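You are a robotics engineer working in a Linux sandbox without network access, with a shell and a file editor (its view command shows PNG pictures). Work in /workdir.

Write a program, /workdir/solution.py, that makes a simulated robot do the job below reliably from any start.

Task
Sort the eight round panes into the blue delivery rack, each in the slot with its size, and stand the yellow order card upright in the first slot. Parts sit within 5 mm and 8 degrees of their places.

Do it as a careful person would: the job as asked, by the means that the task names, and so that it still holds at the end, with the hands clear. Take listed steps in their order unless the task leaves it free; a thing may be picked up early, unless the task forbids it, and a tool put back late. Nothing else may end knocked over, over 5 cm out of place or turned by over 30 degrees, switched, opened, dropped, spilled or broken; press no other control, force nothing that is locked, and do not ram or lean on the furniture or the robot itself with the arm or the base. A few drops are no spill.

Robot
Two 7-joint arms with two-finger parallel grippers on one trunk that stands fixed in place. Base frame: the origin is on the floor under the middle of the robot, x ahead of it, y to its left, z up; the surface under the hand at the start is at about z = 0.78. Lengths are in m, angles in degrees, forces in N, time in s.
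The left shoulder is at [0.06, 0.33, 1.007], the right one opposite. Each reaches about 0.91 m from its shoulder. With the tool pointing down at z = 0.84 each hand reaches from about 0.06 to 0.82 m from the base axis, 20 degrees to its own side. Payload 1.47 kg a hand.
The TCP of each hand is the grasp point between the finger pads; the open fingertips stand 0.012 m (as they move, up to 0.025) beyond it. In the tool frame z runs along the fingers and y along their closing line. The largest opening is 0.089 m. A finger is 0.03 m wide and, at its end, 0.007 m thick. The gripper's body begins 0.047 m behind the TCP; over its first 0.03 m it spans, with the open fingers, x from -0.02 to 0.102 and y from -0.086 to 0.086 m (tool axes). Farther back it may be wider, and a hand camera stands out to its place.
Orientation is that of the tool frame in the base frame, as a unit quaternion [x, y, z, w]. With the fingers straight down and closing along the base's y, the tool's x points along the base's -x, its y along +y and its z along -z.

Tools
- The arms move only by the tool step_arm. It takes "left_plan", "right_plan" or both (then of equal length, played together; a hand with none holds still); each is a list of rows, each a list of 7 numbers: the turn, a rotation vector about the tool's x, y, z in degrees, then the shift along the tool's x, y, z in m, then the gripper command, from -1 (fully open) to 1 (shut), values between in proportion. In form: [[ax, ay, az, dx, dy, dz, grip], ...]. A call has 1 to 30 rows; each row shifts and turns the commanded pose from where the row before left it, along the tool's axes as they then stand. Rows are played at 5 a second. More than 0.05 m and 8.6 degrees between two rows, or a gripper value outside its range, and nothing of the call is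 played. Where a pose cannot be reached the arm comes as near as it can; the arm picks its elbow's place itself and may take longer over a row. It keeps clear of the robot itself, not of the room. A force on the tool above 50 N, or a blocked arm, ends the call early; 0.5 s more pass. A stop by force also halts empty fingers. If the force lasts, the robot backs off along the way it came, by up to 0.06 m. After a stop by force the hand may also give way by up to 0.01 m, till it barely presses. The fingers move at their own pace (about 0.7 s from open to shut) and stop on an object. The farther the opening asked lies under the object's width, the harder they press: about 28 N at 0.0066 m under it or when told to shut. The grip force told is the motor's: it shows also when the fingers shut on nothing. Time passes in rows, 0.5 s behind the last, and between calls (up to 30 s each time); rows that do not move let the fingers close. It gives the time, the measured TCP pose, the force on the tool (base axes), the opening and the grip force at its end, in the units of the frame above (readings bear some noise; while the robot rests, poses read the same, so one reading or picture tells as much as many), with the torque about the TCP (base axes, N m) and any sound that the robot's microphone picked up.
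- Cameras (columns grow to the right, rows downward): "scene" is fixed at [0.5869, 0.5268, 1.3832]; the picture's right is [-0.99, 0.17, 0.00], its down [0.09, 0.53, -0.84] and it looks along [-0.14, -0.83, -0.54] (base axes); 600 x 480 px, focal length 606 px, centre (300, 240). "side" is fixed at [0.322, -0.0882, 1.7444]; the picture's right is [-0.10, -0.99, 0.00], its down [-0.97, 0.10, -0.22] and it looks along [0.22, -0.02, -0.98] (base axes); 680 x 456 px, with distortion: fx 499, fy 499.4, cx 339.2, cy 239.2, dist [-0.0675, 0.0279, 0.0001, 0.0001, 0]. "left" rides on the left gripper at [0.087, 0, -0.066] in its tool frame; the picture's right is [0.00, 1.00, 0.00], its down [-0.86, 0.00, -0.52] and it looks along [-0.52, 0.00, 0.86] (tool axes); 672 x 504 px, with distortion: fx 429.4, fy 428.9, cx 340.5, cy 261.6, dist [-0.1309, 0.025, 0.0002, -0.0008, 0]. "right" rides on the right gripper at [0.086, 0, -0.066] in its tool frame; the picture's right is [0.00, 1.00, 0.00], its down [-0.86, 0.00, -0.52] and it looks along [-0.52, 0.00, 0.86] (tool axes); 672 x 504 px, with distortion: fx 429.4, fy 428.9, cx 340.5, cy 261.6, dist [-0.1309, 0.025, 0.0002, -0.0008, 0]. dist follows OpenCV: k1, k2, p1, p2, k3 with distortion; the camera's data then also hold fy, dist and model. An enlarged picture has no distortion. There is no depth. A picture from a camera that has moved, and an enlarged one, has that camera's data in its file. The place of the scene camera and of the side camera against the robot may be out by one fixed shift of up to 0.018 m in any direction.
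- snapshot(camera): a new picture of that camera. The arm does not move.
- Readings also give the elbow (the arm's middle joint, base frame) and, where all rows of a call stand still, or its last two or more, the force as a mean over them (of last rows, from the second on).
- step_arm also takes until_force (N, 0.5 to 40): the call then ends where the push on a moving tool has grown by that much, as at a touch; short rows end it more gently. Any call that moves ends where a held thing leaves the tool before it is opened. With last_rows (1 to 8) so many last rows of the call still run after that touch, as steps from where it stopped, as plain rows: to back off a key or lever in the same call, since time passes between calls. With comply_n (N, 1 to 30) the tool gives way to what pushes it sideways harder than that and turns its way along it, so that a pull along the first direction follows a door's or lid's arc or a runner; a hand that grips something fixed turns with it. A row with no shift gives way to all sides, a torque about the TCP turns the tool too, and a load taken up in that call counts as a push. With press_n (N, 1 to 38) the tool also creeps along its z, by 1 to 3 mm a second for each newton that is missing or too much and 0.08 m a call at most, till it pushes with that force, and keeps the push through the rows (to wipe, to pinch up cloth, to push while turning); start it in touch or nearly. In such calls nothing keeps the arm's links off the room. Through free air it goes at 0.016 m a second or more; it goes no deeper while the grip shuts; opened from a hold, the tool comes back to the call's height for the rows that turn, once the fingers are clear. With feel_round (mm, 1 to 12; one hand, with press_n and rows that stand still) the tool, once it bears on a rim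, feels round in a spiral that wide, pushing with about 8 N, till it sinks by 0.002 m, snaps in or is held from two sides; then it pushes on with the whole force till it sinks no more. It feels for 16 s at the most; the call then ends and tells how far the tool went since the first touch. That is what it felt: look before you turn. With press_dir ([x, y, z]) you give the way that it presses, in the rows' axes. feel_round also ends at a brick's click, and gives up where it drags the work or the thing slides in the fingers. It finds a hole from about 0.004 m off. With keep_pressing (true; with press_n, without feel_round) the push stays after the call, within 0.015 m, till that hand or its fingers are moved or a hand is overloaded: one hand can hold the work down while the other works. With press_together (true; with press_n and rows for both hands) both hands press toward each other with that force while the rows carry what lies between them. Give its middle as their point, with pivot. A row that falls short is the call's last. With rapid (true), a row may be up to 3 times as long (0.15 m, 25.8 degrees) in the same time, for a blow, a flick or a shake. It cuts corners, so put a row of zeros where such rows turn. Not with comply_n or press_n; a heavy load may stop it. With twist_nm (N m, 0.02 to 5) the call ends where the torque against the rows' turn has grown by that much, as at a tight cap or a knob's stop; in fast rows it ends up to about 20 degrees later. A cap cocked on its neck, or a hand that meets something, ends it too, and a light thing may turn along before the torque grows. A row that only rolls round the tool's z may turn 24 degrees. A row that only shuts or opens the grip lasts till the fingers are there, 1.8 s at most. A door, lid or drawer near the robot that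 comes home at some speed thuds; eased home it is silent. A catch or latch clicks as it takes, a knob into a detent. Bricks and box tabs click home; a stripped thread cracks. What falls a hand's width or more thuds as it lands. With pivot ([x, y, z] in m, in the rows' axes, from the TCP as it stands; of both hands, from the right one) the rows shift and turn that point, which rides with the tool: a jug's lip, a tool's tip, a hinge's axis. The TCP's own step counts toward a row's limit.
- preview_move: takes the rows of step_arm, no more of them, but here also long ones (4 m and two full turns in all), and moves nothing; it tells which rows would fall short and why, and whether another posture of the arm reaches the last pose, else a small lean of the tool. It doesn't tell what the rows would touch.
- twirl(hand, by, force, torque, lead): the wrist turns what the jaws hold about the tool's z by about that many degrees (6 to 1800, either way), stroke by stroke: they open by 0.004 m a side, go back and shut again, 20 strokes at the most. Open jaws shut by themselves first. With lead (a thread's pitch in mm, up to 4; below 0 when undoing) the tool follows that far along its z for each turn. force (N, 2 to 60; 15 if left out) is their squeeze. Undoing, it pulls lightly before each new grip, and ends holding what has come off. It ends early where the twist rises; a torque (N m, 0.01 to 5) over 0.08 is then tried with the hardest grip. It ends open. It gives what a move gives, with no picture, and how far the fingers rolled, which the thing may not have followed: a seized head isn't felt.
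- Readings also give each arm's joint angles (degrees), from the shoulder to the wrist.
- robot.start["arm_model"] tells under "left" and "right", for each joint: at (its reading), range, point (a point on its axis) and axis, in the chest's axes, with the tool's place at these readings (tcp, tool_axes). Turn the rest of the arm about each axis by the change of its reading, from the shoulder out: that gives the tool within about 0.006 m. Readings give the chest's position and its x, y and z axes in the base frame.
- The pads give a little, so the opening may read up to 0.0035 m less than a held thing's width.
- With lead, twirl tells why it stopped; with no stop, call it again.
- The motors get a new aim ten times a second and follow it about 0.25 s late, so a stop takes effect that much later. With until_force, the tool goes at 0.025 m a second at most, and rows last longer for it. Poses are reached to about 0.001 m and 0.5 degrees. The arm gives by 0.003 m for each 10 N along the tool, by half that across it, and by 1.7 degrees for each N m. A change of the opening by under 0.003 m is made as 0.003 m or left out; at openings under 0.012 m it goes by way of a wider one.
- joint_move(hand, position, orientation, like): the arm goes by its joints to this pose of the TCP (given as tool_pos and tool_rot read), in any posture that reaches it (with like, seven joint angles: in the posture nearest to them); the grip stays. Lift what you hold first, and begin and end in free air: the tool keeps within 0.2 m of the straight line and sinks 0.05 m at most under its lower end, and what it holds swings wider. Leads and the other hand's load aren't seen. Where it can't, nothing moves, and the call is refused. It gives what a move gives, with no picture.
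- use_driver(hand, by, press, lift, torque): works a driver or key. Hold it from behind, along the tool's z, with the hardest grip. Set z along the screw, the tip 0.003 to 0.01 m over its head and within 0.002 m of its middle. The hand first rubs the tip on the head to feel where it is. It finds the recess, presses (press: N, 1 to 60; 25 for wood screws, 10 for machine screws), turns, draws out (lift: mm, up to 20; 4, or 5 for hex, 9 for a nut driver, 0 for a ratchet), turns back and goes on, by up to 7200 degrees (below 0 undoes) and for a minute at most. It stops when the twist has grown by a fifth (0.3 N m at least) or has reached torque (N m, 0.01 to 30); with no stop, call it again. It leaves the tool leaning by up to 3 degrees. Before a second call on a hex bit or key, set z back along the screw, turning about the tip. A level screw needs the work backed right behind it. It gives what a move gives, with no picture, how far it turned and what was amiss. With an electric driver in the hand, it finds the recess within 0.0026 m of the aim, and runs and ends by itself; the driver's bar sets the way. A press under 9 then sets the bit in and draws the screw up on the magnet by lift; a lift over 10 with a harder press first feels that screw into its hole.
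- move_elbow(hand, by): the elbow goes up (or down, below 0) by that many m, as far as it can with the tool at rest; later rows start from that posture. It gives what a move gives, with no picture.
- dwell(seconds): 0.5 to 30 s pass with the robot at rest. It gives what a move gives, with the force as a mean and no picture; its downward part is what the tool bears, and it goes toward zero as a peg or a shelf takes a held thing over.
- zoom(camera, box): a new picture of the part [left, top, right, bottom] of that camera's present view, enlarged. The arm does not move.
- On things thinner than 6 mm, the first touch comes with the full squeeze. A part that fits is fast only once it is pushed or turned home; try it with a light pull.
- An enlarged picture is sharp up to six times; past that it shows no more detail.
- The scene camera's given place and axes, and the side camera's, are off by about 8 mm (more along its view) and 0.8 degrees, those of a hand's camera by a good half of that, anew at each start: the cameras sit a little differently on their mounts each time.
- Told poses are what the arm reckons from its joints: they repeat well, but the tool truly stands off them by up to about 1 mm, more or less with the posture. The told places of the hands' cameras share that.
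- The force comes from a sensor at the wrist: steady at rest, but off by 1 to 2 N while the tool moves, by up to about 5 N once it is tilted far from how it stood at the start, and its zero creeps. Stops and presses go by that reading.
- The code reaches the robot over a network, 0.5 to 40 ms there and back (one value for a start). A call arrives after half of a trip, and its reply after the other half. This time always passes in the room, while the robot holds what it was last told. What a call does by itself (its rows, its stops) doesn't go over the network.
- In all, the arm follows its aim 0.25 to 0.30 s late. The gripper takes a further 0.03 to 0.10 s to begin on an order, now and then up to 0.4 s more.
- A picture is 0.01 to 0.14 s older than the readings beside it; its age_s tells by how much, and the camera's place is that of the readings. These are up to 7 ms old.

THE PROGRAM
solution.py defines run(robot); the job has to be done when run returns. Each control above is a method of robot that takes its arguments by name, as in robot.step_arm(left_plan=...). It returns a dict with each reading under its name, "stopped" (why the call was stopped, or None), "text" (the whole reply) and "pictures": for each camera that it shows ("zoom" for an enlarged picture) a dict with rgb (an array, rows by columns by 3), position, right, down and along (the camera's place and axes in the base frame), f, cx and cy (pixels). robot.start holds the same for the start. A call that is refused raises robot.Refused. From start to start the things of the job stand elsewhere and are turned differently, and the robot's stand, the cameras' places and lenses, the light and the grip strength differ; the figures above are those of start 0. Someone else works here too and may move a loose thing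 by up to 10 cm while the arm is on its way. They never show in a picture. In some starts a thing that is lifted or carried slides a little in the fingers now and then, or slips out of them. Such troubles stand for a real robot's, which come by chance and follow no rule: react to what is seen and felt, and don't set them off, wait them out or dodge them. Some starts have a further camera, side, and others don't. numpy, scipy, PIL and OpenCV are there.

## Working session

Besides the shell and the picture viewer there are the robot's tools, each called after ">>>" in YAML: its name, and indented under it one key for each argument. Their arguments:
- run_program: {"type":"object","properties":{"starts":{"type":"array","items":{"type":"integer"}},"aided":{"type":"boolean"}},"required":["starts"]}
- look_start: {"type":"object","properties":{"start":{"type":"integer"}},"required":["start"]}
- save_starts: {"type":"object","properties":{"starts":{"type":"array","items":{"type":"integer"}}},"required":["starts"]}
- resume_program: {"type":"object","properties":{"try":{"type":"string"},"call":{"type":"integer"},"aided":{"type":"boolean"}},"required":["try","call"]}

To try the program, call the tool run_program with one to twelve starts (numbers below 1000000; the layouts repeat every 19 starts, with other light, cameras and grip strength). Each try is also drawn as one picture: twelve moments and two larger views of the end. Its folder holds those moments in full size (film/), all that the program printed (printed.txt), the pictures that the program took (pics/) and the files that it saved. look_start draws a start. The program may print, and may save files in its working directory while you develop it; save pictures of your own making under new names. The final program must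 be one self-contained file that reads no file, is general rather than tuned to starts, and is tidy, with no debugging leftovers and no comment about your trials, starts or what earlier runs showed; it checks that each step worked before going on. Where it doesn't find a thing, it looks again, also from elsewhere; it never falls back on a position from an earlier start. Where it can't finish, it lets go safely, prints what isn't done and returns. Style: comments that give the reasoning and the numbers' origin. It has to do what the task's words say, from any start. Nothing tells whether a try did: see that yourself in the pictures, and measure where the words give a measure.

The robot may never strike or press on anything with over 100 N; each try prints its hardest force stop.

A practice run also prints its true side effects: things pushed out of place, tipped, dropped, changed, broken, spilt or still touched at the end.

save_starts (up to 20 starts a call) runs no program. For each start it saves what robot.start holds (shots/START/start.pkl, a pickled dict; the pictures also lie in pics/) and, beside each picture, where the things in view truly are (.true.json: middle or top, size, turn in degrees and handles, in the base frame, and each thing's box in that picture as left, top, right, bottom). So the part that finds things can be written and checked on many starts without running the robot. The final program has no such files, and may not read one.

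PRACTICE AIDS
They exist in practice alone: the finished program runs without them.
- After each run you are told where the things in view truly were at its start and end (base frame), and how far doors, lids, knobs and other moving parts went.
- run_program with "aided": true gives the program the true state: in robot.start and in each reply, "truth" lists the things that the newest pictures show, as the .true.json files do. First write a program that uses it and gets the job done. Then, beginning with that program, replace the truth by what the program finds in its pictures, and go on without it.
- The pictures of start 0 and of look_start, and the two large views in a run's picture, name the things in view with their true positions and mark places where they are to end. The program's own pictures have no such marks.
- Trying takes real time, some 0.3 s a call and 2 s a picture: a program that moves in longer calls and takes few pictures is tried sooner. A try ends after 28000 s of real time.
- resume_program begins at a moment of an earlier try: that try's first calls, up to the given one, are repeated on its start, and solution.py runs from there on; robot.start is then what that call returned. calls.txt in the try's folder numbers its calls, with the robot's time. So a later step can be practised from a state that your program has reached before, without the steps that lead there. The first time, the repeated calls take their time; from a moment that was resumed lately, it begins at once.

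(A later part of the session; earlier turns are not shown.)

```bash
cd /workdir; cat src/b_vision*
```

```text
# ---------------------------------------------------------------------------------------------
# Seeing
# ---------------------------------------------------------------------------------------------
def told_pose(picture):
    """Place and axes of the camera as the robot tells them, freed of rounding."""
    u, _, vt = np.linalg.svd(np.column_stack([picture[k] for k in ("right", "down", "along")]))
    return np.array(picture["position"], float), u @ vt


def corrected(pose, error):
    """A camera's pose after the error of its mount (shift, rotation vector; in its own axes)."""
    return pose[0] + pose[1] @ error[:3], pose[1] @ Rotation.from_rotvec(error[3:]).as_matrix()


def above(image, low, high):
    """0 up to `low`, 1 from `high` on."""
    return np.clip((image - low) / (high - low), 0, 1)


def packed(image):
    """Values from 0 to 1 as bytes; a survey keeps a dozen pictures with all their maps."""
    return np.uint8(255 * image + 0.5)


def sample(image, uv):
    """A packed image's values at pixel places of any shape."""
    flat = uv.reshape(-1, 2).astype(np.float32)
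    rows = np.resize(flat, (len(flat) // 1024 + 1, 1024, 2))  # remap takes only short rows
    values = cv2.remap(image, rows, None, cv2.INTER_LINEAR, borderMode=cv2.BORDER_REPLICATE) / np.float32(255)
    return values.reshape(-1, *image.shape[2:])[:len(flat)].reshape(*uv.shape[:-1], *image.shape[2:])


class View:
    """A picture with its camera, and the solids (fingers, held part) that stand in its way."""

    def __init__(self, picture, error, blinds, cast=None):
        rgb, self.blinds = np.ascontiguousarray(picture["rgb"]), blinds
        self.told = told_pose(picture)
        self.eye, self.axes = corrected(self.told, error)
        self.focal = np.array([picture["f"], picture.get("fy", picture["f"])])
        self.centre = np.array([picture["cx"], picture["cy"]]) - 0.5  # pixel middles at whole numbers
        self.dist = np.array(picture.get("dist", np.zeros(5)), float)
        self.size = np.array(rgb.shape[1::-1])
        self.grey = cv2.cvtColor(rgb, cv2.COLOR_RGB2GRAY)
        # The root lifts the dark wood's edges to about the strength of the bright ones.
        tone = cv2.GaussianBlur(np.sqrt(rgb / np.float32(255)), (0, 0), 0.6)
        self.tone = packed(tone)
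        # Thin white lines, widened by a pixel; the table's grain gives about 0.02.
        round_5, round_3 = (cv2.getStructuringElement(cv2.MORPH_ELLIPSE, (n, n)) for n in (5, 3))
        ridge = cv2.dilate(cv2.morphologyEx(tone.min(2), cv2.MORPH_TOPHAT, round_5), round_3)
        # Colour is judged against the grey table, which takes out the camera's cast and the light
        # of the room. From afar the table is the picture's median; close up the cast must be told.
        red, middle, blue = cv2.split(np.log(cv2.GaussianBlur(rgb.astype(np.float32), (0, 0), 1.2) + 6))
        hues = np.array([red - blue, middle - (red + blue) / 2])
        self.cast = np.median(hues[:, ::4, ::4], axis=(1, 2), keepdims=True) if cast is None else cast
        (warm, green), light = hues - self.cast, middle - np.median(middle[::4, ::4])
        # How surely each pixel shows the named thing.
        self.maps = {
            "line": packed(ridge ** 2 / (ridge ** 2 + 0.05 ** 2)),
            "paper": packed(above(light, -2, 2)),
            "stand": packed(above(warm, 0, 0.25) * above(-light, 0, 0.2)),
            "rack": packed(above(-warm, 0.2, 0.45) * above(light, -1.4, -0.8)),
            # Yellow, or bleached to cream where it faces the light.
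            "card": packed(np.maximum(above(warm, 0.1, 0.3) * above(green, 0.06, 0.12),
                                      above(warm, -0.2, 0) * above(green, -0.02, 0.06) * above(light, 0.2, 0.45))),
            # Glass is green where one looks into its edge.
            "rim": packed(above(green - abs(warm) / 2, 0, 0.1))}

    def project(self, points):
        q = (np.asarray(points) - self.eye) @ self.axes
        # The lens model holds only near the picture; what is far outside stays outside.
        x, y = np.moveaxis(np.clip(q[..., :2] / np.maximum(q[..., 2:], 1e-3), -1.3, 1.3), -1, 0)
        k1, k2, p1, p2, k3 = self.dist
        r = x * x + y * y
        s = 1 + r * (k1 + r * (k2 + r * k3))
        return self.centre + self.focal * np.stack([x * s + 2 * p1 * x * y + p2 * (r + 2 * x * x),
                                                    y * s + p1 * (r + 2 * y * y) + 2 * p2 * x * y], -1)

    def rays(self, uv):
        """Directions through the pixels, in the camera's axes."""
        matrix = np.array([[self.focal[0], 0, self.centre[0]], [0, self.focal[1], self.centre[1]], [0, 0, 1]])
        flat = cv2.undistortPointsIter(np.asarray(uv, float).reshape(-1, 1, 2), matrix, self.dist,
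                                       None, None, (cv2.TERM_CRITERIA_COUNT, 20, 0))
        return np.column_stack([flat[:, 0], np.ones(len(flat))])

    def shows(self, points, bodies=()):
        uv = self.project(points)
        seen = ((uv > 3) & (uv < self.size - 4)).all(1)
        seen[seen] = ~hidden(points[seen], self.eye, [*self.blinds, *bodies])
        return seen

    def read(self, name, points):
        """The named map's values where the points show."""
        return sample(self.maps[name], self.project(points))

    def edge_profiles(self, middles, spans, reach):
        """For short pieces of edge: their pixel places and normals, and the strength of the
        picture's gradient along each normal, in half pixels out to `reach` pixels either way."""
        uv = self.project(middles)
        along = self.project(middles + spans / 2) - self.project(middles - spans / 2)
        normal = unit(along + 1e-9)[:, ::-1] * [1, -1]
        steps = np.arange(-2 * reach - 1, 2 * reach + 2) / 2
        places = (uv[:, None, None] + normal[:, None, None] * steps[:, None, None]
                  + along[:, None, None] * np.linspace(-0.36, 0.36, 4)[:, None])
        profile = sample(self.tone, places).mean(2)
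        return uv, normal, np.linalg.norm(profile[:, 2:] - profile[:, :-2], axis=-1)


def mount_error(views):
    """The error of a hand camera's mount, from features that several of its pictures share:
    with the right error, the two rays to each feature meet. None if the pictures don't tell."""
    sift, features, pairs = cv2.SIFT_create(1500, contrastThreshold=0.01), [], []
    for view in views:
        points, codes = sift.detectAndCompute(view.grey, None)
        if len(points) > 20:
            # OpenCV's SIFT tells its places a quarter pixel too far right and down.
            features.append((view.told, view.rays(np.array([p.pt for p in points]) - 0.25), codes))
    for (pose_a, rays_a, codes_a), (pose_b, rays_b, codes_b) in itertools.combinations(features, 2):
        good = [m for m, second in cv2.BFMatcher().knnMatch(codes_a, codes_b, k=2)
                if m.distance < 0.72 * second.distance][::2]
        if len(good) > 10 and np.linalg.norm(pose_a[0] - pose_b[0]) > 0.04:
            pairs.append((pose_a, rays_a[[m.queryIdx for m in good]], pose_b, rays_b[[m.trainIdx for m in good]]))

    def misses(error):
        out = []
        for pose_a, rays_a, pose_b, rays_b in pairs:
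            (eye_a, axes_a), (eye_b, axes_b) = corrected(pose_a, error), corrected(pose_b, error)
            a, b, base = rays_a @ axes_a.T, rays_b @ axes_b.T, eye_b - eye_a
            scale = np.sqrt((np.cross(base, a) ** 2 + np.cross(base, b) ** 2).sum(1))
            out.append(views[0].focal[0] * (np.cross(a, b) @ base) / scale)
        return np.concatenate(out)

    if len(pairs) < 6:
        return None
    error = np.zeros(6)
    for pixels in (5, 1, 0.4):
        error = least_squares(misses, error, loss="cauchy", f_scale=pixels, x_scale=[1e-3] * 3 + [3e-3] * 3).x
    # The task gives about 5 mm and half a degree; five times that is a false fit.
    sound = (abs(misses(error)) < 1).sum() > 300 and abs(error[:3]).max() < 0.025 and abs(error[3:]).max() < 0.045
    return error if sound else None


def guess_comb(comb, views):
    """The comb's rough pose, up to a half turn: where its colour fills its outline, and ends
    there, on a map drawn at the height of the ribs."""
    cell = 0.003
    xs, ys = np.arange(0.1, 0.95, cell), np.arange(-0.7, 0.7, cell)  # all that the arms can reach
    places = corners(xs, ys, [TABLE + RIB_TOP])
    depth = RIB_TOP - (LABEL_TOP if comb.is_rack else 0.004)
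    votes, counts = np.zeros((2, len(places)))
    for view in views:
        seen = view.shows(places) & (unit(view.eye - places)[:, 2] > 0.5)  # not at a grazing angle
        # A flank shows the colour too, beside the outline; under the comb it shows at both heights.
        votes += seen * np.minimum(view.read(comb.name, places), view.read(comb.name, places - depth * UP))
        counts += seen
    # What few pictures show counts less: it may be the floor, far under the map.
    chart = (votes / (counts + 0.2 * len(views))).reshape(len(xs), len(ys)).astype(np.float32)
    offsets = corners(*[np.arange(-64, 65) * cell] * 2, [0]).reshape(129, 129, 3)
    scores = []
    for yaw in np.radians(np.arange(0, 180, 2)):
        local = abs(offsets @ turn_z(yaw))
        beyond = np.maximum(local[..., 0] - RIB_X, local[..., 1] - COMB_Y)
        stripes = 1 - 3 * np.cos(2 * np.pi * local[..., 1] / PITCH)  # colour on the ribs, none between
        stencil = np.where(beyond < 0, stripes, -1.0 * (beyond < 0.03)).astype(np.float32)
        _, score, _, (j, i) = cv2.minMaxLoc(cv2.filter2D(chart, -1, stencil, borderType=cv2.BORDER_CONSTANT))
        scores.append((score, xs[i], ys[j], TABLE, yaw))
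    return np.array(max(scores)[1:])


def fit_comb(comb, pose, views, others=(), shift=0.004, turn=1.5, free_height=False):
    """Lay the comb's edges on those of the pictures, searching `shift` m and `turn` degrees round
    the pose. Gives the pose and its quality: the share of the visible edges that were found in
    place, of those along the slots or of those across them, whichever is less."""
    free = [0, 1, 3, 2] if free_height else [0, 1, 3]

    def measure(pose, metres):
        # Glass bends the rays, so edges behind a pane count as hidden.
        bodies = [*others, *comb.contents(pose), *(placed(b, pose[:3], turn_z(pose[3])) for b in comb.bodies)]
        middles, spans = comb.to_base(comb.middles, pose), comb.spans @ turn_z(pose[3]).T
        reach = int(np.ceil(max(metres * v.focal[0] / (v.eye[2] - pose[2] - RIB_TOP) for v in views))) + 2
        slopes, strengths = [np.zeros((0, 4))], [np.zeros((0, 4 * reach + 1))]
        for view in views:
            seen = view.shows(middles, bodies)
            if seen.any():
                uv, normal, strength = view.edge_profiles(middles[seen], spans[seen], reach)
                slopes.append(np.column_stack([  # pixels across the edge for each unit of the pose
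                    ((view.project(comb.to_base(comb.middles[seen], pose + 1e-5 * step)) - uv) * normal).sum(1) / 1e-5
                    for step in np.eye(4)]))
                strengths.append(strength)
        strength = np.vstack(strengths)
        peak = np.zeros(strength.shape, bool)
        peak[:, 1:-1] = (strength[:, 1:-1] > strength[:, :-2]) & (strength[:, 1:-1] >= strength[:, 2:])
        # Grain and wood figure give gradients of about 0.01, true edges several times that.
        return np.vstack(slopes), strength, peak * strength ** 2 / (strength ** 2 + 0.02 ** 2), 2 * reach

    pose = np.array(pose, float)
    while shift > 0.0015:  # a grid search, made finer each round
        slope, _, weight, middle = measure(pose, shift + np.radians(turn) * 0.1)
        if len(slope) < 30:
            return pose, 0.0
        blur = max(1.5, np.median(np.hypot(slope[:, 0], slope[:, 1])) * shift / 6)
        spread = cv2.GaussianBlur(weight.astype(np.float32), (6 * int(blur) + 7, 1), blur).ravel()
        first = np.arange(len(slope)) * (2 * middle + 1)  # of each piece's profile, in the flat array
        grid = corners(*[np.linspace(-1, 1, 13)] * 3) * [shift, shift, np.radians(turn)]
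        votes = [spread[first + np.clip(2 * steps @ slope[:, [0, 1, 3]].T + middle + 0.5, 0, 2 * middle).astype(int)].sum(1)
                 for steps in np.split(grid, 169)]  # a line at a time, to save memory
        pose[[0, 1, 3]] += grid[np.argmax(votes)]
        shift, turn = shift / 3, turn / 3
    for pixels in (1.2, 0.8, 0.5):  # then least squares on the nearest peaks
        slope, strength, weight, middle = measure(pose, 0.001)
        if len(slope) < 30:
            return pose, 0.0
        rows, across = np.arange(len(slope)), (np.arange(2 * middle + 1) - middle) / 2
        k = np.clip((weight / (1 + (across / 1.5) ** 2)).argmax(1), 1, 2 * middle - 1)
        before, at, after = (strength[rows, k + d] for d in (-1, 0, 1))
        offset = across[k] + np.clip((after - before) / (4 * (2 * at - before - after) + 1e-9), -0.25, 0.25)
        step = np.zeros(len(free))
        for _ in range(6):
            root = np.sqrt(weight[rows, k]) / (1 + ((offset - slope[:, free] @ step) / pixels) ** 2)
            step = np.linalg.lstsq(slope[:, free] * root[:, None], offset * root, rcond=None)[0]
        pose[free] += step
    found = weight[rows, k] * (abs(offset) < 0.75)
    x, y = abs(slope[:, :2] @ turn_z(pose[3])[:2, :2]).T
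    return pose, min(found[kind].sum() / max(kind.sum(), 10) for kind in (x > y, x <= y))


def mean_at(views, name, points, bodies=()):
    """The mean of the named map at those of the points that show; nan if hardly any does."""
    values = np.concatenate([view.read(name, points)[view.shows(points, bodies)] for view in views])
    return values.mean() if len(values) > 3 else np.nan


def try_pose(comb, pose, views, others=()):
    """The pose fitted from that one, and its merit. Most edges would fit as well one slot further
    on, so the comb's colour where an eleventh rib would be counts against it."""
    pose, quality = fit_comb(comb, pose, views, others)
    ends = [comb.to_base(corners(np.linspace(-0.045, 0.045, 9), (y - 0.002, y + 0.002), [RIB_TOP]), pose)
            for y in (-5.5 * PITCH, 5.5 * PITCH)]
    overhang = max(np.nan_to_num(mean_at(views, comb.name, end, others)) for end in ends)
    return pose, quality - 0.4 * overhang


def card_score(comb, pose, slot, views):
    """How yellow it is where the card would stand out of that slot."""
    face = corners(np.linspace(-0.03, 0.03, 7), [SLOT_Y[slot]], np.linspace(0.065, 0.088, 5))
    return np.nan_to_num(mean_at(views, "card", comb.to_base(face, pose)))


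def facing(comb, pose, views):
    """How clearly the comb points this way round: the stand by the card in its first slot, the
    rack by the print on its label strip."""
    if not comb.is_rack:
        return card_score(comb, pose, 0, views)
    xs = np.linspace(0.064, 0.086, 12)
    paper = comb.to_base(corners(xs, SLOT_Y[:-1] + PITCH / 2, [LABEL_TOP]), pose)
    digits = comb.to_base(corners(xs, np.add.outer(SLOT_Y[1:], [-0.002, 0.002]).ravel(), [LABEL_TOP]), pose)
    ribs = [placed(solid(corners((-RIB_X, RIB_X), (-COMB_Y, COMB_Y), (0, RIB_TOP))), pose[:3], turn_z(pose[3]))]
    return 4 * np.nan_to_num(mean_at(views, "paper", paper, ribs) - mean_at(views, "paper", digits, ribs))


def find_comb(comb, views):
    """The comb's pose, wherever it stands, or None if the pictures don't show it clearly."""
    def way_round(pose):
        # Once the card has left the stand, only its last pose tells its ends apart.
        return facing(comb, pose, views) + (0 if comb.pose is None else 0.1 * np.cos(pose[3] - comb.pose[3]))

    guess, starts = guess_comb(comb, views), [] if comb.pose is None else [comb.pose]
    for flip in (0, np.pi):
        rough = fit_comb(comb, guess + [0, 0, 0, flip], views, shift=0.022, turn=3.5)[0]
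        starts += [np.append(comb.to_base([0, k * PITCH, 0], rough), rough[3]) for k in (-1, 0, 1)]
    pose, merit = max((try_pose(comb, start, views) for start in starts),
                      key=lambda fit: fit[1] + 0.3 * way_round(fit[0]))
    # A model laid anywhere finds up to a fifth of its edges by chance.
    return pose if merit > 0.22 and way_round(pose) > 0.07 else None


def rim_score(comb, slot, pane, views):
    """How clearly that pane stands in that slot: by how much more of its rim shows as white lines
    than of rims half a size larger and smaller. Scaled to be about 1 for a pane that is there."""
    angles = np.linspace(-0.5, np.pi + 0.5, 40)
    angles = angles[pane.seat + pane.half_width * np.sin(angles) > RIB_TOP + 0.003]
    leans = np.radians([-1.2, -0.6, 0, 0.6, 1.2])  # 0.8 mm of play over the slot's depth
    # The lines are the bevels, 0.3 mm inside the two edges.
    lean, radius, face, angle = np.meshgrid(leans, pane.half_width - 0.0003 + np.array([0, -0.005, 0.005]),
                                            (-0.0022, 0.0022), angles, indexing="ij")
    z = pane.seat + radius * np.sin(angle)
    points = comb.to_base(np.stack([radius * np.cos(angle), SLOT_Y[slot] + face + lean * (z - 0.04), z], -1))
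    seen = np.array([view.shows(points.reshape(-1, 3)).reshape(z.shape) for view in views])
    white = np.array([view.read("line", points) for view in views])
    shares = (white * seen).sum((0, 3, 4)) / np.maximum(seen.sum((0, 3, 4)), 50)
    own, *others = shares[shares[:, 0].argmax()]
    return 5 * (own - np.mean(others))


def part_score(comb, slot, part, views):
    if part.is_card:
        return card_score(comb, comb.pose, slot, views)
    return rim_score(comb, slot, part, views) if slot else 0.0  # no pane fits the card's slot
```

```bash
cd /workdir; cat src/c_arm* src/d_plan*
```

```text
# ---------------------------------------------------------------------------------------------
# Moving
#
# A tool pose is six numbers: x, y, z of the TCP, then yaw (where the tool's x points), lean
# (about the closing line, so within a held pane's plane) and tip. With lean and tip at zero the
# fingers point straight down. Yaw is not wrapped, so that it tells how far the wrist is wound.
# ---------------------------------------------------------------------------------------------
FINGERS_DOWN = np.diag([1.0, -1.0, -1.0])
FULL_GAP = 0.089
WORK_GAP = 0.019       # 7 mm to each side of a pane, and the fingers still clear its neighbours
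EMPTY_GAP = 0.0006     # the card, the thinnest part, reads about 1.5 mm
FINGERTIP = 0.025      # beyond the TCP, with the fingers nearly shut
WRIST_BACK, WRIST_SIDE = 0.247, 0.076  # from the TCP to the wrist's middle, by the arm's model
MAX_STRETCH = 0.640    # shoulder to wrist; the straight arm has 0.649
MAX_WIND = np.radians(160)             # the last joint ends at 175 degrees
SWING_Z = TABLE + 0.31  # a joint move may sink 0.05 m; the fingertips still clear the panes by 0.06
TOUCH = 4              # N, twice the force sensor's error in motion
# What the hand fills, in the tool's axes: the jaws at the working gap, and the body with the
# camera on one side and a box on the other.
JAW_POINTS = np.vstack([corners((-0.016, 0.016), (-y, y), [z]) for y, z in
                        ((0.0165, FINGERTIP), (0.0215, 0.008), (0.0255, -0.02))])
KNUCKLE_POINTS = np.vstack([corners((-0.016, 0.016), (-y, y), [z]) for y, z in
                            ((0.024, -0.018), (0.038, -0.033), (0.06, -0.047))])
BODY_POINTS = corners((-0.07, 0.115), (-0.086, 0.086), (-0.047, -0.25))


class Trouble(Exception):
    """A step did not go as it should."""


def tool_axes(pose):
    return Rotation.from_euler("ZYX", np.asarray(pose)[..., 3:] * [1, -1, 1]).as_matrix() @ FINGERS_DOWN


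def between(waypoints, step, turn):
    """Poses along the straight legs through the waypoints, at most `step` m and `turn` degrees
    apart; the first waypoint is left out."""
    poses = []
    for a, b in zip(waypoints[:-1], waypoints[1:]):
        n = int(max(np.linalg.norm((b - a)[:3]) / step, np.degrees(np.linalg.norm((b - a)[3:])) / turn)) + 1
        poses += [a + (b - a) * (k + 1) / n for k in range(n)]
    return np.array(poses)


def at_height(pose, z):
    return np.array([*pose[:2], z, *pose[3:]])


class Hand:
    def __init__(self, robot, name):
        self.robot, self.name, self.side = robot, name, 1 if name == "left" else -1
        self.shoulder = np.add(robot.start["chest position"], robot.start["arm_model"][name]["point"][0])
        self.grip = -1.0
        self.held = None          # the Grasp of the part in the fingers
        self.trail = []           # the waypoints by which it came in among the parts
        self.error = np.zeros(6)  # of the camera's mount
        self.cast = None          # of the camera's colours
        self.mounts = []          # the camera's told poses in the tool's frame
        self.take_in(robot.start)

    def take_in(self, reply):
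        self.reply = reply
        self.gap = reply[f"{self.name}_finger_gap"]
        self.told = (np.array(reply[f"{self.name}_tool_pos"]),
                     Rotation.from_quat(reply[f"{self.name}_tool_rot"]).as_matrix())
        self.set_pose(*self.told)
        if self.held and (self.gap < EMPTY_GAP or "left the tool" in (reply["stopped"] or "")):
            part = self.held.part
            self.release()
            raise Trouble(f"{part.name} slipped out of the fingers")

    def set_pose(self, position, axes):
        yaw, lean, tip = Rotation.from_matrix(axes @ FINGERS_DOWN).as_euler("ZYX") * [1, -1, 1]
        wound = self.heading(position) + self.side * np.radians(self.reply[f"{self.name}_joint angles"][6])
        self.pose = np.array([*position, wound + wrap(yaw - wound), lean, tip])

    def heading(self, position):
        return np.arctan2(position[1] - self.shoulder[1], position[0] - self.shoulder[0])

    def unwound(self, position, yaw):
        """The same yaw, counted so that the wrist is wound least."""
        return self.heading(position) + wrap(yaw - self.heading(position))

    def strain(self, poses):
        """How far the arm is stretched and the wrist wound at each pose, with the elbow up."""
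        poses = np.atleast_2d(poses)
        axes = tool_axes(poses)
        flange = poses[:, :3] - WRIST_BACK * axes[:, :, 2]
        outward = flange - self.shoulder - 0.2 * UP  # from about where the elbow is
        x, y = (outward * axes[:, :, 0]).sum(1), (outward * axes[:, :, 1]).sum(1)
        wrist = flange - WRIST_SIDE * unit(x[:, None] * axes[:, :, 0] + y[:, None] * axes[:, :, 1])
        rough = poses[:, 3] - self.heading(poses.T)
        return np.linalg.norm(wrist - self.shoulder, axis=1), abs(rough + wrap(np.arctan2(y, x) - rough))

    def reaches(self, poses):
        stretch, wind = self.strain(poses)
        return bool((stretch < MAX_STRETCH).all() and (wind < MAX_WIND).all())

    def within_reach(self, pose, spare=0.0):
        """The pose, drawn toward the shoulder as far as needed to reach it."""
        nearer = pose + np.outer(np.arange(0, 0.5, 0.002), [*unit(self.shoulder[:2] - pose[:2]), 0, 0, 0, 0])
        return nearer[np.argmax(self.strain(nearer)[0] < MAX_STRETCH - spare)]

    def play(self, poses, **options):
        """One row for each pose. Gives the reason if the arm was stopped on the way."""
        path = np.vstack([self.pose, poses])
        axes = tool_axes(path)
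        turns = Rotation.from_matrix(axes[:-1].transpose(0, 2, 1) @ axes[1:]).as_rotvec(degrees=True)
        shifts = np.einsum("nij,ni->nj", axes[:-1], np.diff(path[:, :3], axis=0))
        rows = np.column_stack([turns, shifts, np.full(len(turns), self.grip)]).tolist()
        for k in range(0, len(rows), 30):
            self.take_in(self.robot.step_arm(**{f"{self.name}_plan": rows[k:k + 30]}, **options))
            if self.reply["stopped"]:
                return self.reply["stopped"]
        if not self.is_at(path[-1]):
            raise Trouble(f"the {self.name} hand fell short of its pose")
        return None

    def is_at(self, pose):
        return np.linalg.norm((self.pose - pose)[:3]) < 0.006 and abs(self.pose - pose)[3:].max() < 0.04

    def go(self, *waypoints):
        """Straight through free air. A still row at each waypoint keeps the corners sharp."""
        poses, last = [], self.pose
        for waypoint in waypoints:
            if abs(waypoint - last).max() > 1e-4:
                straight = between([last, waypoint], 0.025 if self.held else 0.035, 7)
                poses += [self.within_reach(pose) for pose in straight[:-1]] + [waypoint, waypoint]
                last = waypoint
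        stopped = poses and self.play(poses)
        if stopped:
            raise Trouble(f"the {self.name} hand was stopped on its way: {stopped}")

    def feel_to(self, pose, force=TOUCH):
        """Slowly to the pose; true if a touch of that many N ended the move."""
        return bool(self.play(between([self.pose, pose], 0.005, 4), until_force=force))

    def swing(self, pose):
        """By the joints, into the posture with shoulder, elbow and wrist in one upright plane.
        Long runs of rows let the elbow drift; from here no joint is near its end."""
        heading = self.heading(pose)
        like = [-self.side * np.degrees(heading), 0, 0, 90, 0, 90, self.side * np.degrees(pose[3] - heading)]
        try:
            self.take_in(self.robot.joint_move(
                hand=self.name, position=pose[:3].tolist(), like=[float(angle) for angle in like],
                orientation=Rotation.from_matrix(tool_axes(pose)).as_quat().tolist()))
        except self.robot.Refused:
            pass  # nothing has moved, so rows have to do
        if not self.is_at(pose):
            self.go(pose)

    def travel(self, pose):
        """Above everything to the pose. A load goes by rows, since only their path is known."""
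        if self.held:
            return self.go(pose)
        if self.pose[2] < SWING_Z - 0.006:
            self.go(self.within_reach(at_height(self.pose, SWING_Z)))
        self.swing(self.within_reach(at_height(pose, max(pose[2], SWING_Z))))
        if not self.is_at(pose):
            self.go(pose)

    def advance(self, *waypoints):
        """In among the parts, ready to stop at a touch, and keeping the way back."""
        for waypoint in waypoints:
            if not self.is_at(waypoint):
                self.trail.append(self.pose)
                if self.feel_to(waypoint, 1.5 * TOUCH):
                    raise Trouble(f"the {self.name} hand touched something on its way in")

    def withdraw(self):
        trail, self.trail = self.trail, []
        self.go(*trail[::-1])

    def set_gap(self, gap):
        self.grip = 1 - 2 * gap / FULL_GAP
        self.take_in(self.robot.step_arm(**{f"{self.name}_plan": [[0, 0, 0, 0, 0, 0, self.grip]]}))

    def release(self):
        self.held = None
        self.set_gap(WORK_GAP)
        if abs(self.gap - WORK_GAP) > 0.005:
            raise Trouble(f"the {self.name} fingers did not take their working gap")

    def look(self):
        picture = self.robot.snapshot(camera=self.name)["pictures"][self.name]
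        eye, axes = told_pose(picture)
        # The camera's told pose is steadier than the tool's, so the tool's is taken from it, by
        # way of the mean of their offsets.
        self.mounts.append(np.column_stack([self.told[1].T @ axes, self.told[1].T @ (eye - self.told[0])]))
        mount = np.mean(self.mounts, axis=0)
        tool = axes @ Rotation.from_matrix(mount[:, :3]).as_matrix().T
        self.set_pose(eye - tool @ mount[:, 3], tool)
        blinds = [placed(solid(points * [1.2, 1.1, 1] + [0, 0, 0.002]), self.pose[:3], tool)
                  for points in (JAW_POINTS, KNUCKLE_POINTS)]
        if self.held:
            blinds.append(placed(self.held.body(0.003), self.pose[:3], tool))
        return View(picture, self.error, blinds, self.cast)

    def depth_in_fingers(self):
        """How deep the held part's edge shows between the fingers, in m from an arbitrary mark.
        The camera sees the part edge-on, as a stripe that ends lower the deeper it is held."""
        view, is_card = self.look(), self.held.part.is_card
        column, top = view.project(self.pose[:3] + tool_axes(self.pose) @ [0.03, 0, 0]).astype(int)
        stripe = view.maps["card" if is_card else "rim"][top:, column - 16:column + 17].max(1) - 127.5
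        # The card's stripe ends where the pads hide it; a rim's has reflections in it to pass over.
        rows = np.argmax(stripe < 0) if is_card else np.cumsum(stripe).argmax()
        return rows / 2700  # 0.14 m away and seen at 55 degrees, 1 mm makes 2.7 pixels

    def viewpoint(self, target, distance, yaw, lean, tip):
        """The pose that has the camera look at the target from that distance, but no lower than
        clears the panes. Angles are in degrees; a lean of 31 looks straight down."""
        pose = np.array([*target, *np.radians([yaw, lean, tip])])
        pose[:3] -= tool_axes(pose) @ (np.array([0.087, 0, -0.066]) + distance * np.array([-0.52, 0, 0.86]))
        pose[2] = max(pose[2], SWING_Z + (0.04 if self.held else 0))
        return self.within_reach(pose, 0.015)

# ---------------------------------------------------------------------------------------------
# Planning
# ---------------------------------------------------------------------------------------------
LEANS = np.radians([0, 10, -10, 20, -20, 30, -30, 38, -38])
# Heights of a part's lower edge, with room for it to slide down in the fingers.
OVER_RIBS = RIB_TOP + 0.025                               # just lifted out of its slot
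OVER_ALL = PARTS[8].seat + PARTS[8].half_height + 0.03    # carried over the tallest pane

# Between a slot and free air. Side 1 has the tool turned round; the poses are the one just over
# the slot, a bend, and the one above everything.
Way = namedtuple("Way", "cost comb slot side poses")
Plan = namedtuple("Plan", "cost hand grasp way_out way_in")


class Grasp:
    """How a part sits in the fingers: pinched by its faces, the tool leaning in its plane."""

    def __init__(self, part, lean):
        self.part, self.lean = part, lean
        # The fingertips reach 32 mm over the edge, or less where a corner of theirs would come
        # within 5 mm of the ribs.
        edge = part.half_height / np.cos(lean) if part.is_card else part.half_height
        tips = max(edge - 0.032, (RIB_TOP + 0.005 + 0.015 * abs(np.sin(lean)) - part.seat) / np.cos(lean))
        self.middle = np.array([0, 0, tips + FINGERTIP])  # of the part, in the tool's axes

    def axes(self):
        """The part's axes in the tool's."""
        return tool_axes([0, 0, 0, 0, self.lean, 0]).T

    def outline(self):
        return self.part.outline @ self.axes().T + self.middle

    def body(self, grow=0.0):
        return placed(self.part.slab(grow), self.middle, self.axes())

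    def pose(self, hand, comb, slot, side):
        """The tool's pose with the part standing in the slot."""
        seat = comb.seat(slot, self.part)
        pose = np.array([*seat, hand.unwound(seat, comb.pose[3] + side * np.pi), self.lean, 0])
        pose[:3] -= tool_axes(pose) @ self.middle
        return pose


class Room:
    """What a hand and its load must keep clear of."""

    def __init__(self, combs, but):
        self.bodies = [b for comb in combs for b in [comb.outer(), *comb.contents(shape="body", but=but)]]
        self.points = np.vstack(
            [comb.to_base(corners((-RIB_X, RIB_X), np.linspace(-COMB_Y, COMB_Y, 12), [RIB_TOP])) for comb in combs]
            + [comb.to_base(part.outline + [0, SLOT_Y[slot], part.seat]) for comb in combs
               for slot, part in enumerate(comb.holds) if part and part is not but])
        # The leaflet stands behind the combs, 0.265 m high and leaning back by about 30 degrees.
        # Take it as near as it can be: with its foot at their farthest corner.
        foot = max(comb.to_base(corners(comb.x_range, (-COMB_Y, COMB_Y), [0]))[:, 0].max() for comb in combs)
        self.bodies.append(solid(np.vstack([corners((foot, 2), (-1, 1), [TABLE]),
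                                            corners((foot + 0.15, 2), (-1, 1), [TABLE + 0.27])])))
        self.hand = [(JAW_POINTS, solid(JAW_POINTS), 0.001), (KNUCKLE_POINTS, solid(KNUCKLE_POINTS), 0.001),
                     (BODY_POINTS, solid(BODY_POINTS), 0.006)]

    def free(self, poses, grasp=None):
        axes = tool_axes(poses)
        shapes = self.hand + ([(grasp.outline(), grasp.body(), 0.014)] if grasp else [])
        in_tool = np.einsum("nij,nki->nkj", axes, self.points - poses[:, None, :3])
        for points, body, margin in shapes:
            in_base = np.einsum("nij,kj->nki", axes, points) + poses[:, None, :3]
            for p, b in [(in_tool, body), *((in_base, b) for b in self.bodies)]:
                if (p @ b[:, :3].T + b[:, 3]).max(-1).min() < margin:
                    return False
        return True


def find_way(hand, room, grasp, comb, slot, side):
    """The best Way, or None. Straight up is best. Where the arm can't reach that high so far
    out, the part first goes sideways in its own plane, past its neighbours, then inward."""
    seated = grasp.pose(hand, comb, slot, side)
    lifted = at_height(seated, seated[2] + OVER_RIBS - grasp.part.bottom)
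    if not hand.reaches([seated, lifted]) or not room.free(between([lifted, seated], 0.015, 5)):
        return None
    rise, along = OVER_ALL - OVER_RIBS, turn_z(comb.pose[3])[:2, 0]
    # Sideways, the share of the rise that comes before the bend, and inward.
    options = corners(np.arange(-4, 5) * 0.04, (1, 0.67, 0.33, 0), np.arange(5) * 0.04)
    bends, ends = np.tile(lifted, (2, len(options), 1))
    bends[:, :2] += options[:, :1] * along
    bends[:, 2] += options[:, 1] * rise
    ends[:, :2] = bends[:, :2] + options[:, 2:] * unit(hand.shoulder[:2] - bends[:, :2])
    ends[:, 2] += rise
    stretch, wind = np.max([hand.strain(p) for p in (bends, ends, np.tile(lifted, (len(options), 1)))], axis=0)
    # In metres of detour. A nearly straight arm follows its aim less well, a lean loads the pads
    # with a twist, and a camera that leans below the fingers sees the comb badly.
    costs = (abs(options[:, 0]) + options[:, 2] + 0.03 * (1 - options[:, 1])
             + 6 * np.maximum(0, stretch - 0.62) + 0.2 * abs(grasp.lean) + 0.15 * max(0, -grasp.lean))
    for k in np.argsort(costs, kind="stable"):
        if stretch[k] < MAX_STRETCH and wind[k] < MAX_WIND:
            if room.free(between([lifted, bends[k], ends[k]], 0.015, 5), grasp):
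                return Way(costs[k], comb, slot, side, [lifted, bends[k], ends[k]])
    return None


def find_ways(hand, room, grasp, comb, slot):
    return [way for side in (0, 1) if (way := find_way(hand, room, grasp, comb, slot, side))]


def cheapest(options):
    return min(options, key=lambda option: option.cost, default=None)


def plan_carry(hands, room, part, source, target):
    """The best Plan for one hand to take the part from one (comb, slot) to another, or None."""
    plans = []
    for hand, lean in itertools.product(hands, LEANS):
        grasp = Grasp(part, lean)
        outs = find_ways(hand, room, grasp, *source)
        for out, into in itertools.product(outs, find_ways(hand, room, grasp, *target) if outs else []):
            if hand.reaches(between([out.poses[-1], into.poses[-1]], 0.03, 10)):
                # The same side at both ends keeps the writing facing the front of the row.
                turned = (out.side != into.side) * (1.0 if part.is_card else 0.15)
                plans.append(Plan(out.cost + into.cost + turned, hand, grasp, out, into))
    return cheapest(plans)
```

```bash
cd /workdir; cat src/e_job*
```

```text
# ---------------------------------------------------------------------------------------------
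# The job
# ---------------------------------------------------------------------------------------------
PARK = (0.24, 0.6, 1.2)  # beside the trunk, off the work and out of the other arm's way
# Viewpoints of the right hand (y of the aim, yaw, lean, tip); the left hand's are their mirror
# images. They differ in all three angles, which is what brings out the error of the mount.
TOUR = [(-0.18, 140, 10, 0), (-0.05, 90, 30, 0), (-0.15, 30, 25, 12), (-0.05, -40, 20, 0),
        (0.05, -85, 8, -12), (0.0, -125, 0, 10)]
# Where a tour aims (x, and how much farther outward): first at the middle of what both arms
# reach, then, to look again, nearer and wider, and farther ahead.
AIMS = [(0.53, 0.0), (0.47, 0.1), (0.59, -0.05)]
# Offsets (along the slot, across it) to try when a part meets the comb's top. The V centres a
# pane along its slot; the card has only 1 mm of play between two flat-topped end stops.
PANE_OFFSETS = np.array([(0, 0), (0, 1), (0, -1), (0, 2), (0, -2)]) / 1000
CARD_OFFSETS = np.array([(0, 0), (1.3, 0), (-1.3, 0), (2.6, 0), (-2.6, 0), (0, 1), (0, -1),
                         (3.9, 0), (-3.9, 0), (5.2, 0), (-5.2, 0)]) / 1000
# A part scores 0.4 or more where it stands, and 0.2 at most in an empty slot. One that is still
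# missing at a second and third look is let off with less.
PRESENT = (0.3, 0.26, 0.22)
IN_PLACE = 0.3     # merit of a fit to one picture: about 0.6 on the comb and 0.15 beside it
MAX_SLIDE = 0.009  # a third of the depth of the grip
MAX_ATTEMPTS = 8   # for each part


class Job:
    def __init__(self, robot):
        self.hands = [Hand(robot, "left"), Hand(robot, "right")]
        self.combs = self.stand, self.rack = Comb("stand"), Comb("rack")
        self.calibrated = False
        self.bar = dict.fromkeys(self.combs, IN_PLACE)
        self.attempts = dict.fromkeys(PARTS, 0)
        self.lost = set()   # parts that show in no slot
        self.stuck = set()  # parts for which there is no plan until another one has been moved
        self.begun = None

    # --- Getting about -----------------------------------------------------------------------
    def park(self, hand):
        place = np.array(PARK) * [1, hand.side, 1]
        if np.linalg.norm(hand.pose[:3] - place) > 0.02:
            wind = np.clip(hand.pose[3] - hand.heading(hand.pose), -2, 2)
            pose = np.array([*place, hand.heading(place) + wind, 0, 0])
            hand.travel(pose)
            if hand.held:
                hand.swing(pose)

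    def travel(self, hand, pose):
        """One hand at a time works over the table."""
        for other in self.hands:
            if other is not hand:
                self.park(other)
        hand.travel(pose)

    # --- Knowing where things are ------------------------------------------------------------
    def where(self, part):
        return next(((comb, comb.holds.index(part)) for comb in self.combs if part in comb.holds), None)

    def holder(self):
        return next((hand for hand in self.hands if hand.held), None)

    def tour(self, hand, ahead, outward):
        stops = [hand.viewpoint([ahead, hand.side * (outward - y), TABLE + 0.03], 0.42,
                                -hand.side * yaw, lean, -hand.side * tip) for y, yaw, lean, tip in TOUR]
        if abs(stops[-1][3] - hand.pose[3]) < abs(stops[0][3] - hand.pose[3]):
            stops.reverse()
        views = []
        for pose in stops:
            self.travel(hand, pose)
            views.append(hand.look())
        hand.cast = np.median([view.cast for view in views], axis=0)
        return views

    def calibrate(self, tours):
        """Work out how each hand's camera sits on its mount, and find the combs with that; false if
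        the pictures don't tell."""
        def adopt(hand, error):
            hand.error = error
            for view in tours[hand]:
                view.eye, view.axes = corrected(view.told, error)

        for hand, views in tours.items():
            error = mount_error(views)
            if error is None:
                return False
            adopt(hand, error)
        all_views = sum(tours.values(), [])
        if not self.find_combs(all_views):
            return False
        # Features fix the camera's place along the fingers only weakly; the table's height does it well.
        for hand, views in tours.items():
            high = np.mean([fit_comb(comb, comb.pose, views, free_height=True)[0][2] for comb in self.combs]) - TABLE
            adopt(hand, hand.error + high * np.array([0, -0.52, 0.86, 0, 0, 0]))
        for comb in self.combs:
            comb.pose = fit_comb(comb, comb.pose, all_views)[0]
        self.calibrated = True
        return True

    def find_combs(self, views):
        for comb in self.combs:
            pose = find_comb(comb, views)
            if pose is None:
                return False
            if comb.pose is not None and np.linalg.norm((pose - comb.pose)[:2]) > 0.006:
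                print(f"The {comb.name} has been moved.")
                self.bar[comb] = IN_PLACE
            comb.pose = pose
        return True

    def read_slots(self, views, least):
        """Give each part the slot that shows it best, all told. Gives the parts that show in none."""
        holder = self.holder()
        parts = [part for part in PARTS if not (holder and part is holder.held.part)]
        places = list(itertools.product(self.combs, range(9)))
        # What is known from before or by touch counts a little, so that only clear sight overrules it.
        scores = np.array([[part_score(comb, slot, part, views) + 0.1 * (comb.holds[slot] is part)
                            for comb, slot in places] for part in parts])
        for comb in self.combs:
            comb.holds = [None] * 9
        for i, k in zip(*linear_sum_assignment(np.maximum(scores, least), maximize=True)):
            if scores[i, k] > least:
                comb, slot = places[k]
                comb.holds[slot] = parts[i]
        return {part for part in parts if not self.where(part)}

    def survey(self):
        """Find the combs and what stands in them, looking again from elsewhere for what is missing."""
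        missing = None
        for aim, least in zip(AIMS, PRESENT):
            inner_first = sorted(self.hands, key=lambda hand: abs(hand.pose[1]))
            tours = {hand: self.tour(hand, *aim) for hand in inner_first}
            views = sum(tours.values(), [])
            if self.find_combs(views) if self.calibrated else self.calibrate(tours):
                missing = self.read_slots(views, least)
                if missing <= self.lost:
                    break
        if missing is None:
            raise Trouble("the stand and the rack were not both found")
        self.lost = missing

    def check(self, hand, comb, leniency):
        """Look whether the comb is still in its place, and refine its pose from this viewpoint."""
        other = self.rack if comb is self.stand else self.stand
        pose, merit = try_pose(comb, comb.pose, [hand.look()], [other.outer(), *other.contents()])
        if merit < leniency * self.bar[comb]:
            # Should a survey find it unmoved, it merely shows badly, and less has to do next time.
            self.bar[comb] *= 0.7
            raise Trouble(f"the {comb.name} does not show where it stood")
        comb.pose = pose

    # --- Handling one part -------------------------------------------------------------------
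    def approach(self, hand, grasp, way):
        """To just over the slot. Gives the tool's pose for the part standing in it."""
        lifted, bend, above = way.poses
        self.travel(hand, above)
        self.check(hand, way.comb, 1)
        hand.advance(bend, lifted)
        self.check(hand, way.comb, 0.6)  # from close by, the model's small faults show more
        seated = grasp.pose(hand, way.comb, way.slot, way.side)
        hand.trail.append(at_height(seated, lifted[2]))
        hand.go(hand.trail[-1])
        return seated

    def insert(self, hand, way, seated, slide=0.0):
        """Lower the held part until it stands in the slot, and let go."""
        part = hand.held.part
        # A touch lower than the chamfers can only be the slot's floor. A slide lets the part touch
        # sooner; the picture tells it only roughly, so half of it is allowed for.
        limit = seated[2] + RIB_TOP - CHAMFER_Z - part.bottom - 0.001 + slide / 2
        for k, offset in enumerate(CARD_OFFSETS if part.is_card else PANE_OFFSETS):
            aim = seated + [*turn_z(way.comb.pose[3])[:2, :2] @ offset, 0, 0, 0, 0]
            if k:
                clear = hand.pose[2] + 0.007
                hand.go(at_height(hand.pose, clear), at_height(aim, clear))
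            if not hand.feel_to(at_height(aim, aim[2] - 0.008)):
                raise Trouble(f"{part.name} met no floor in its slot")
            if hand.pose[2] < limit:
                way.comb.holds[way.slot] = part
                return hand.release()
        raise Trouble(f"{part.name} would not go into its slot")

    def pick(self, hand, grasp, way):
        part = grasp.part
        seated = self.approach(hand, grasp, way)
        for last in (False, False, True):
            if hand.feel_to(seated):
                raise Trouble(f"the fingers touched something on their way down over {part.name}")
            hand.set_gap(0)
            way.comb.holds[way.slot] = None
            if not EMPTY_GAP < hand.gap < part.thick + 0.003:
                hand.release()
                raise Trouble(f"the fingers did not close on {part.name}")
            hand.held = grasp
            depth = hand.depth_in_fingers()
            if hand.feel_to(hand.trail[-1], 2 * TOUCH):  # the heaviest pane itself weighs 2 N
                self.insert(hand, way, seated)
                raise Trouble(f"{part.name} stuck in its slot")
            slide = depth - hand.depth_in_fingers()
            if slide < MAX_SLIDE or last:
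                break
            print(f"{part.name.capitalize()} slid {1000 * slide:.0f} mm in the fingers: taking a new grip.")
            self.insert(hand, way, seated, slide)
        hand.trail.pop()
        hand.withdraw()

    def put(self, hand, way):
        self.insert(hand, way, self.approach(hand, hand.held, way))
        hand.withdraw()

    # --- Choosing what to do -----------------------------------------------------------------
    def spare_slots(self, part):
        return [(comb, slot) for comb in self.combs for slot in range(not part.is_card, 9)
                if not comb.holds[slot] and (comb, slot) != (self.rack, part.slot)]

    def hinders(self, other, place, part):
        """Whether another part, standing at that place, is in this one's way: in its slot, or so
        near and so much taller that the hand has no room. The hand spans two slots to each side."""
        return any(comb is place[0] and abs(slot - place[1]) < np.clip(other.slot - part.slot, 1, 3)
                   for comb, slot in (self.where(part), (self.rack, part.slot)))

    def plan(self, part):
        """Straight to the part's own slot; else to a spare one, from where the other hand or
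        another grip gets it there; else a move that takes another part out of its way."""
        room, source, home = Room(self.combs, part), self.where(part), (self.rack, part.slot)
        plans = []
        if not self.rack.holds[part.slot]:
            if direct := plan_carry(self.hands, room, part, source, home):
                return direct
            for place in self.spare_slots(part):
                first = plan_carry(self.hands, room, part, source, place)
                if first and (second := plan_carry(self.hands, room, part, place, home)):
                    plans.append(first._replace(cost=first.cost + second.cost))
        for other in PARTS[::-1]:
            source = other is not part and self.where(other)
            if not plans and source and self.hinders(other, source, part):
                room = Room(self.combs, other)
                plans = [plan for place in self.spare_slots(other) if not self.hinders(other, place, part)
                         and (plan := plan_carry(self.hands, room, other, source, place))]
        return cheapest(plans)

    def unload(self, hand):
        """Stand the held part in its own slot or, where that keeps failing, in any other."""
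        part = hand.held.part
        room, ways = Room(self.combs, part), []
        if self.attempts[part] <= MAX_ATTEMPTS // 2 and not self.rack.holds[part.slot]:
            ways = find_ways(hand, room, hand.held, self.rack, part.slot)
        ways = ways or [way for place in self.spare_slots(part) for way in find_ways(hand, room, hand.held, *place)]
        if not ways:
            raise Trouble(f"no slot is within reach for {part.name}")
        self.put(hand, cheapest(ways))

    def next_part(self):
        """Largest first, as on the leaflet: then no taller pane stands by in the stand, and one
        side is always free in the rack. A part once begun is seen through."""
        if self.holder():
            return self.holder().held.part
        waiting = [part for part in PARTS[::-1] if self.where(part) not in (None, (self.rack, part.slot))
                   and self.attempts[part] < MAX_ATTEMPTS and part not in self.stuck]
        if self.begun not in waiting:
            self.begun = waiting[0] if waiting else None
        return self.begun

    def deliver(self, part):
        hand = self.holder()
        plan = None if hand else self.plan(part)
        if not hand and not plan:
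            self.stuck.add(part)
            return print(f"There is no safe way for {part.name} as things stand.")
        self.stuck.clear()
        self.attempts[part] += 1
        if hand:
            self.unload(hand)
        else:
            self.pick(plan.hand, plan.grasp, plan.way_out)
            self.put(plan.hand, plan.way_in)

    def work(self):
        for hand in self.hands:
            hand.release()
        self.survey()
        while part := self.next_part():
            if self.attempts[part] > MAX_ATTEMPTS + 1:  # only a part in the fingers is tried so often
                raise Trouble(f"no slot takes {part.name}")
            try:
                self.deliver(part)
                if self.next_part():
                    continue
            except Trouble as trouble:
                print(f"Looking again: {trouble}.")
                for hand in self.hands:
                    hand.withdraw()
            self.survey()  # after trouble, and as the last check


def run(robot):
    job = Job(robot)
    try:
        job.work()
    except (Trouble, robot.Refused) as trouble:
        print(f"Giving up: {trouble}.")
    for hand in job.hands:
        steps = [Hand.withdraw, job.unload, job.park] if hand.held else [Hand.withdraw, job.park]
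        for step in steps:
            try:
                step(hand)
            except (Trouble, robot.Refused) as trouble:
                print(f"While clearing the work: {trouble}.")
    undone = [part for part in PARTS if job.rack.holds[part.slot] is not part]
    for part in undone:
        place = job.where(part)
        print(f"Not done: {part.name} " + (f"stands in slot {place[1] + 1} of the {place[0].name}." if place
                                           else "is in no slot."))
    if not undone:
        print("The eight panes and the order card stand in their slots.")
```

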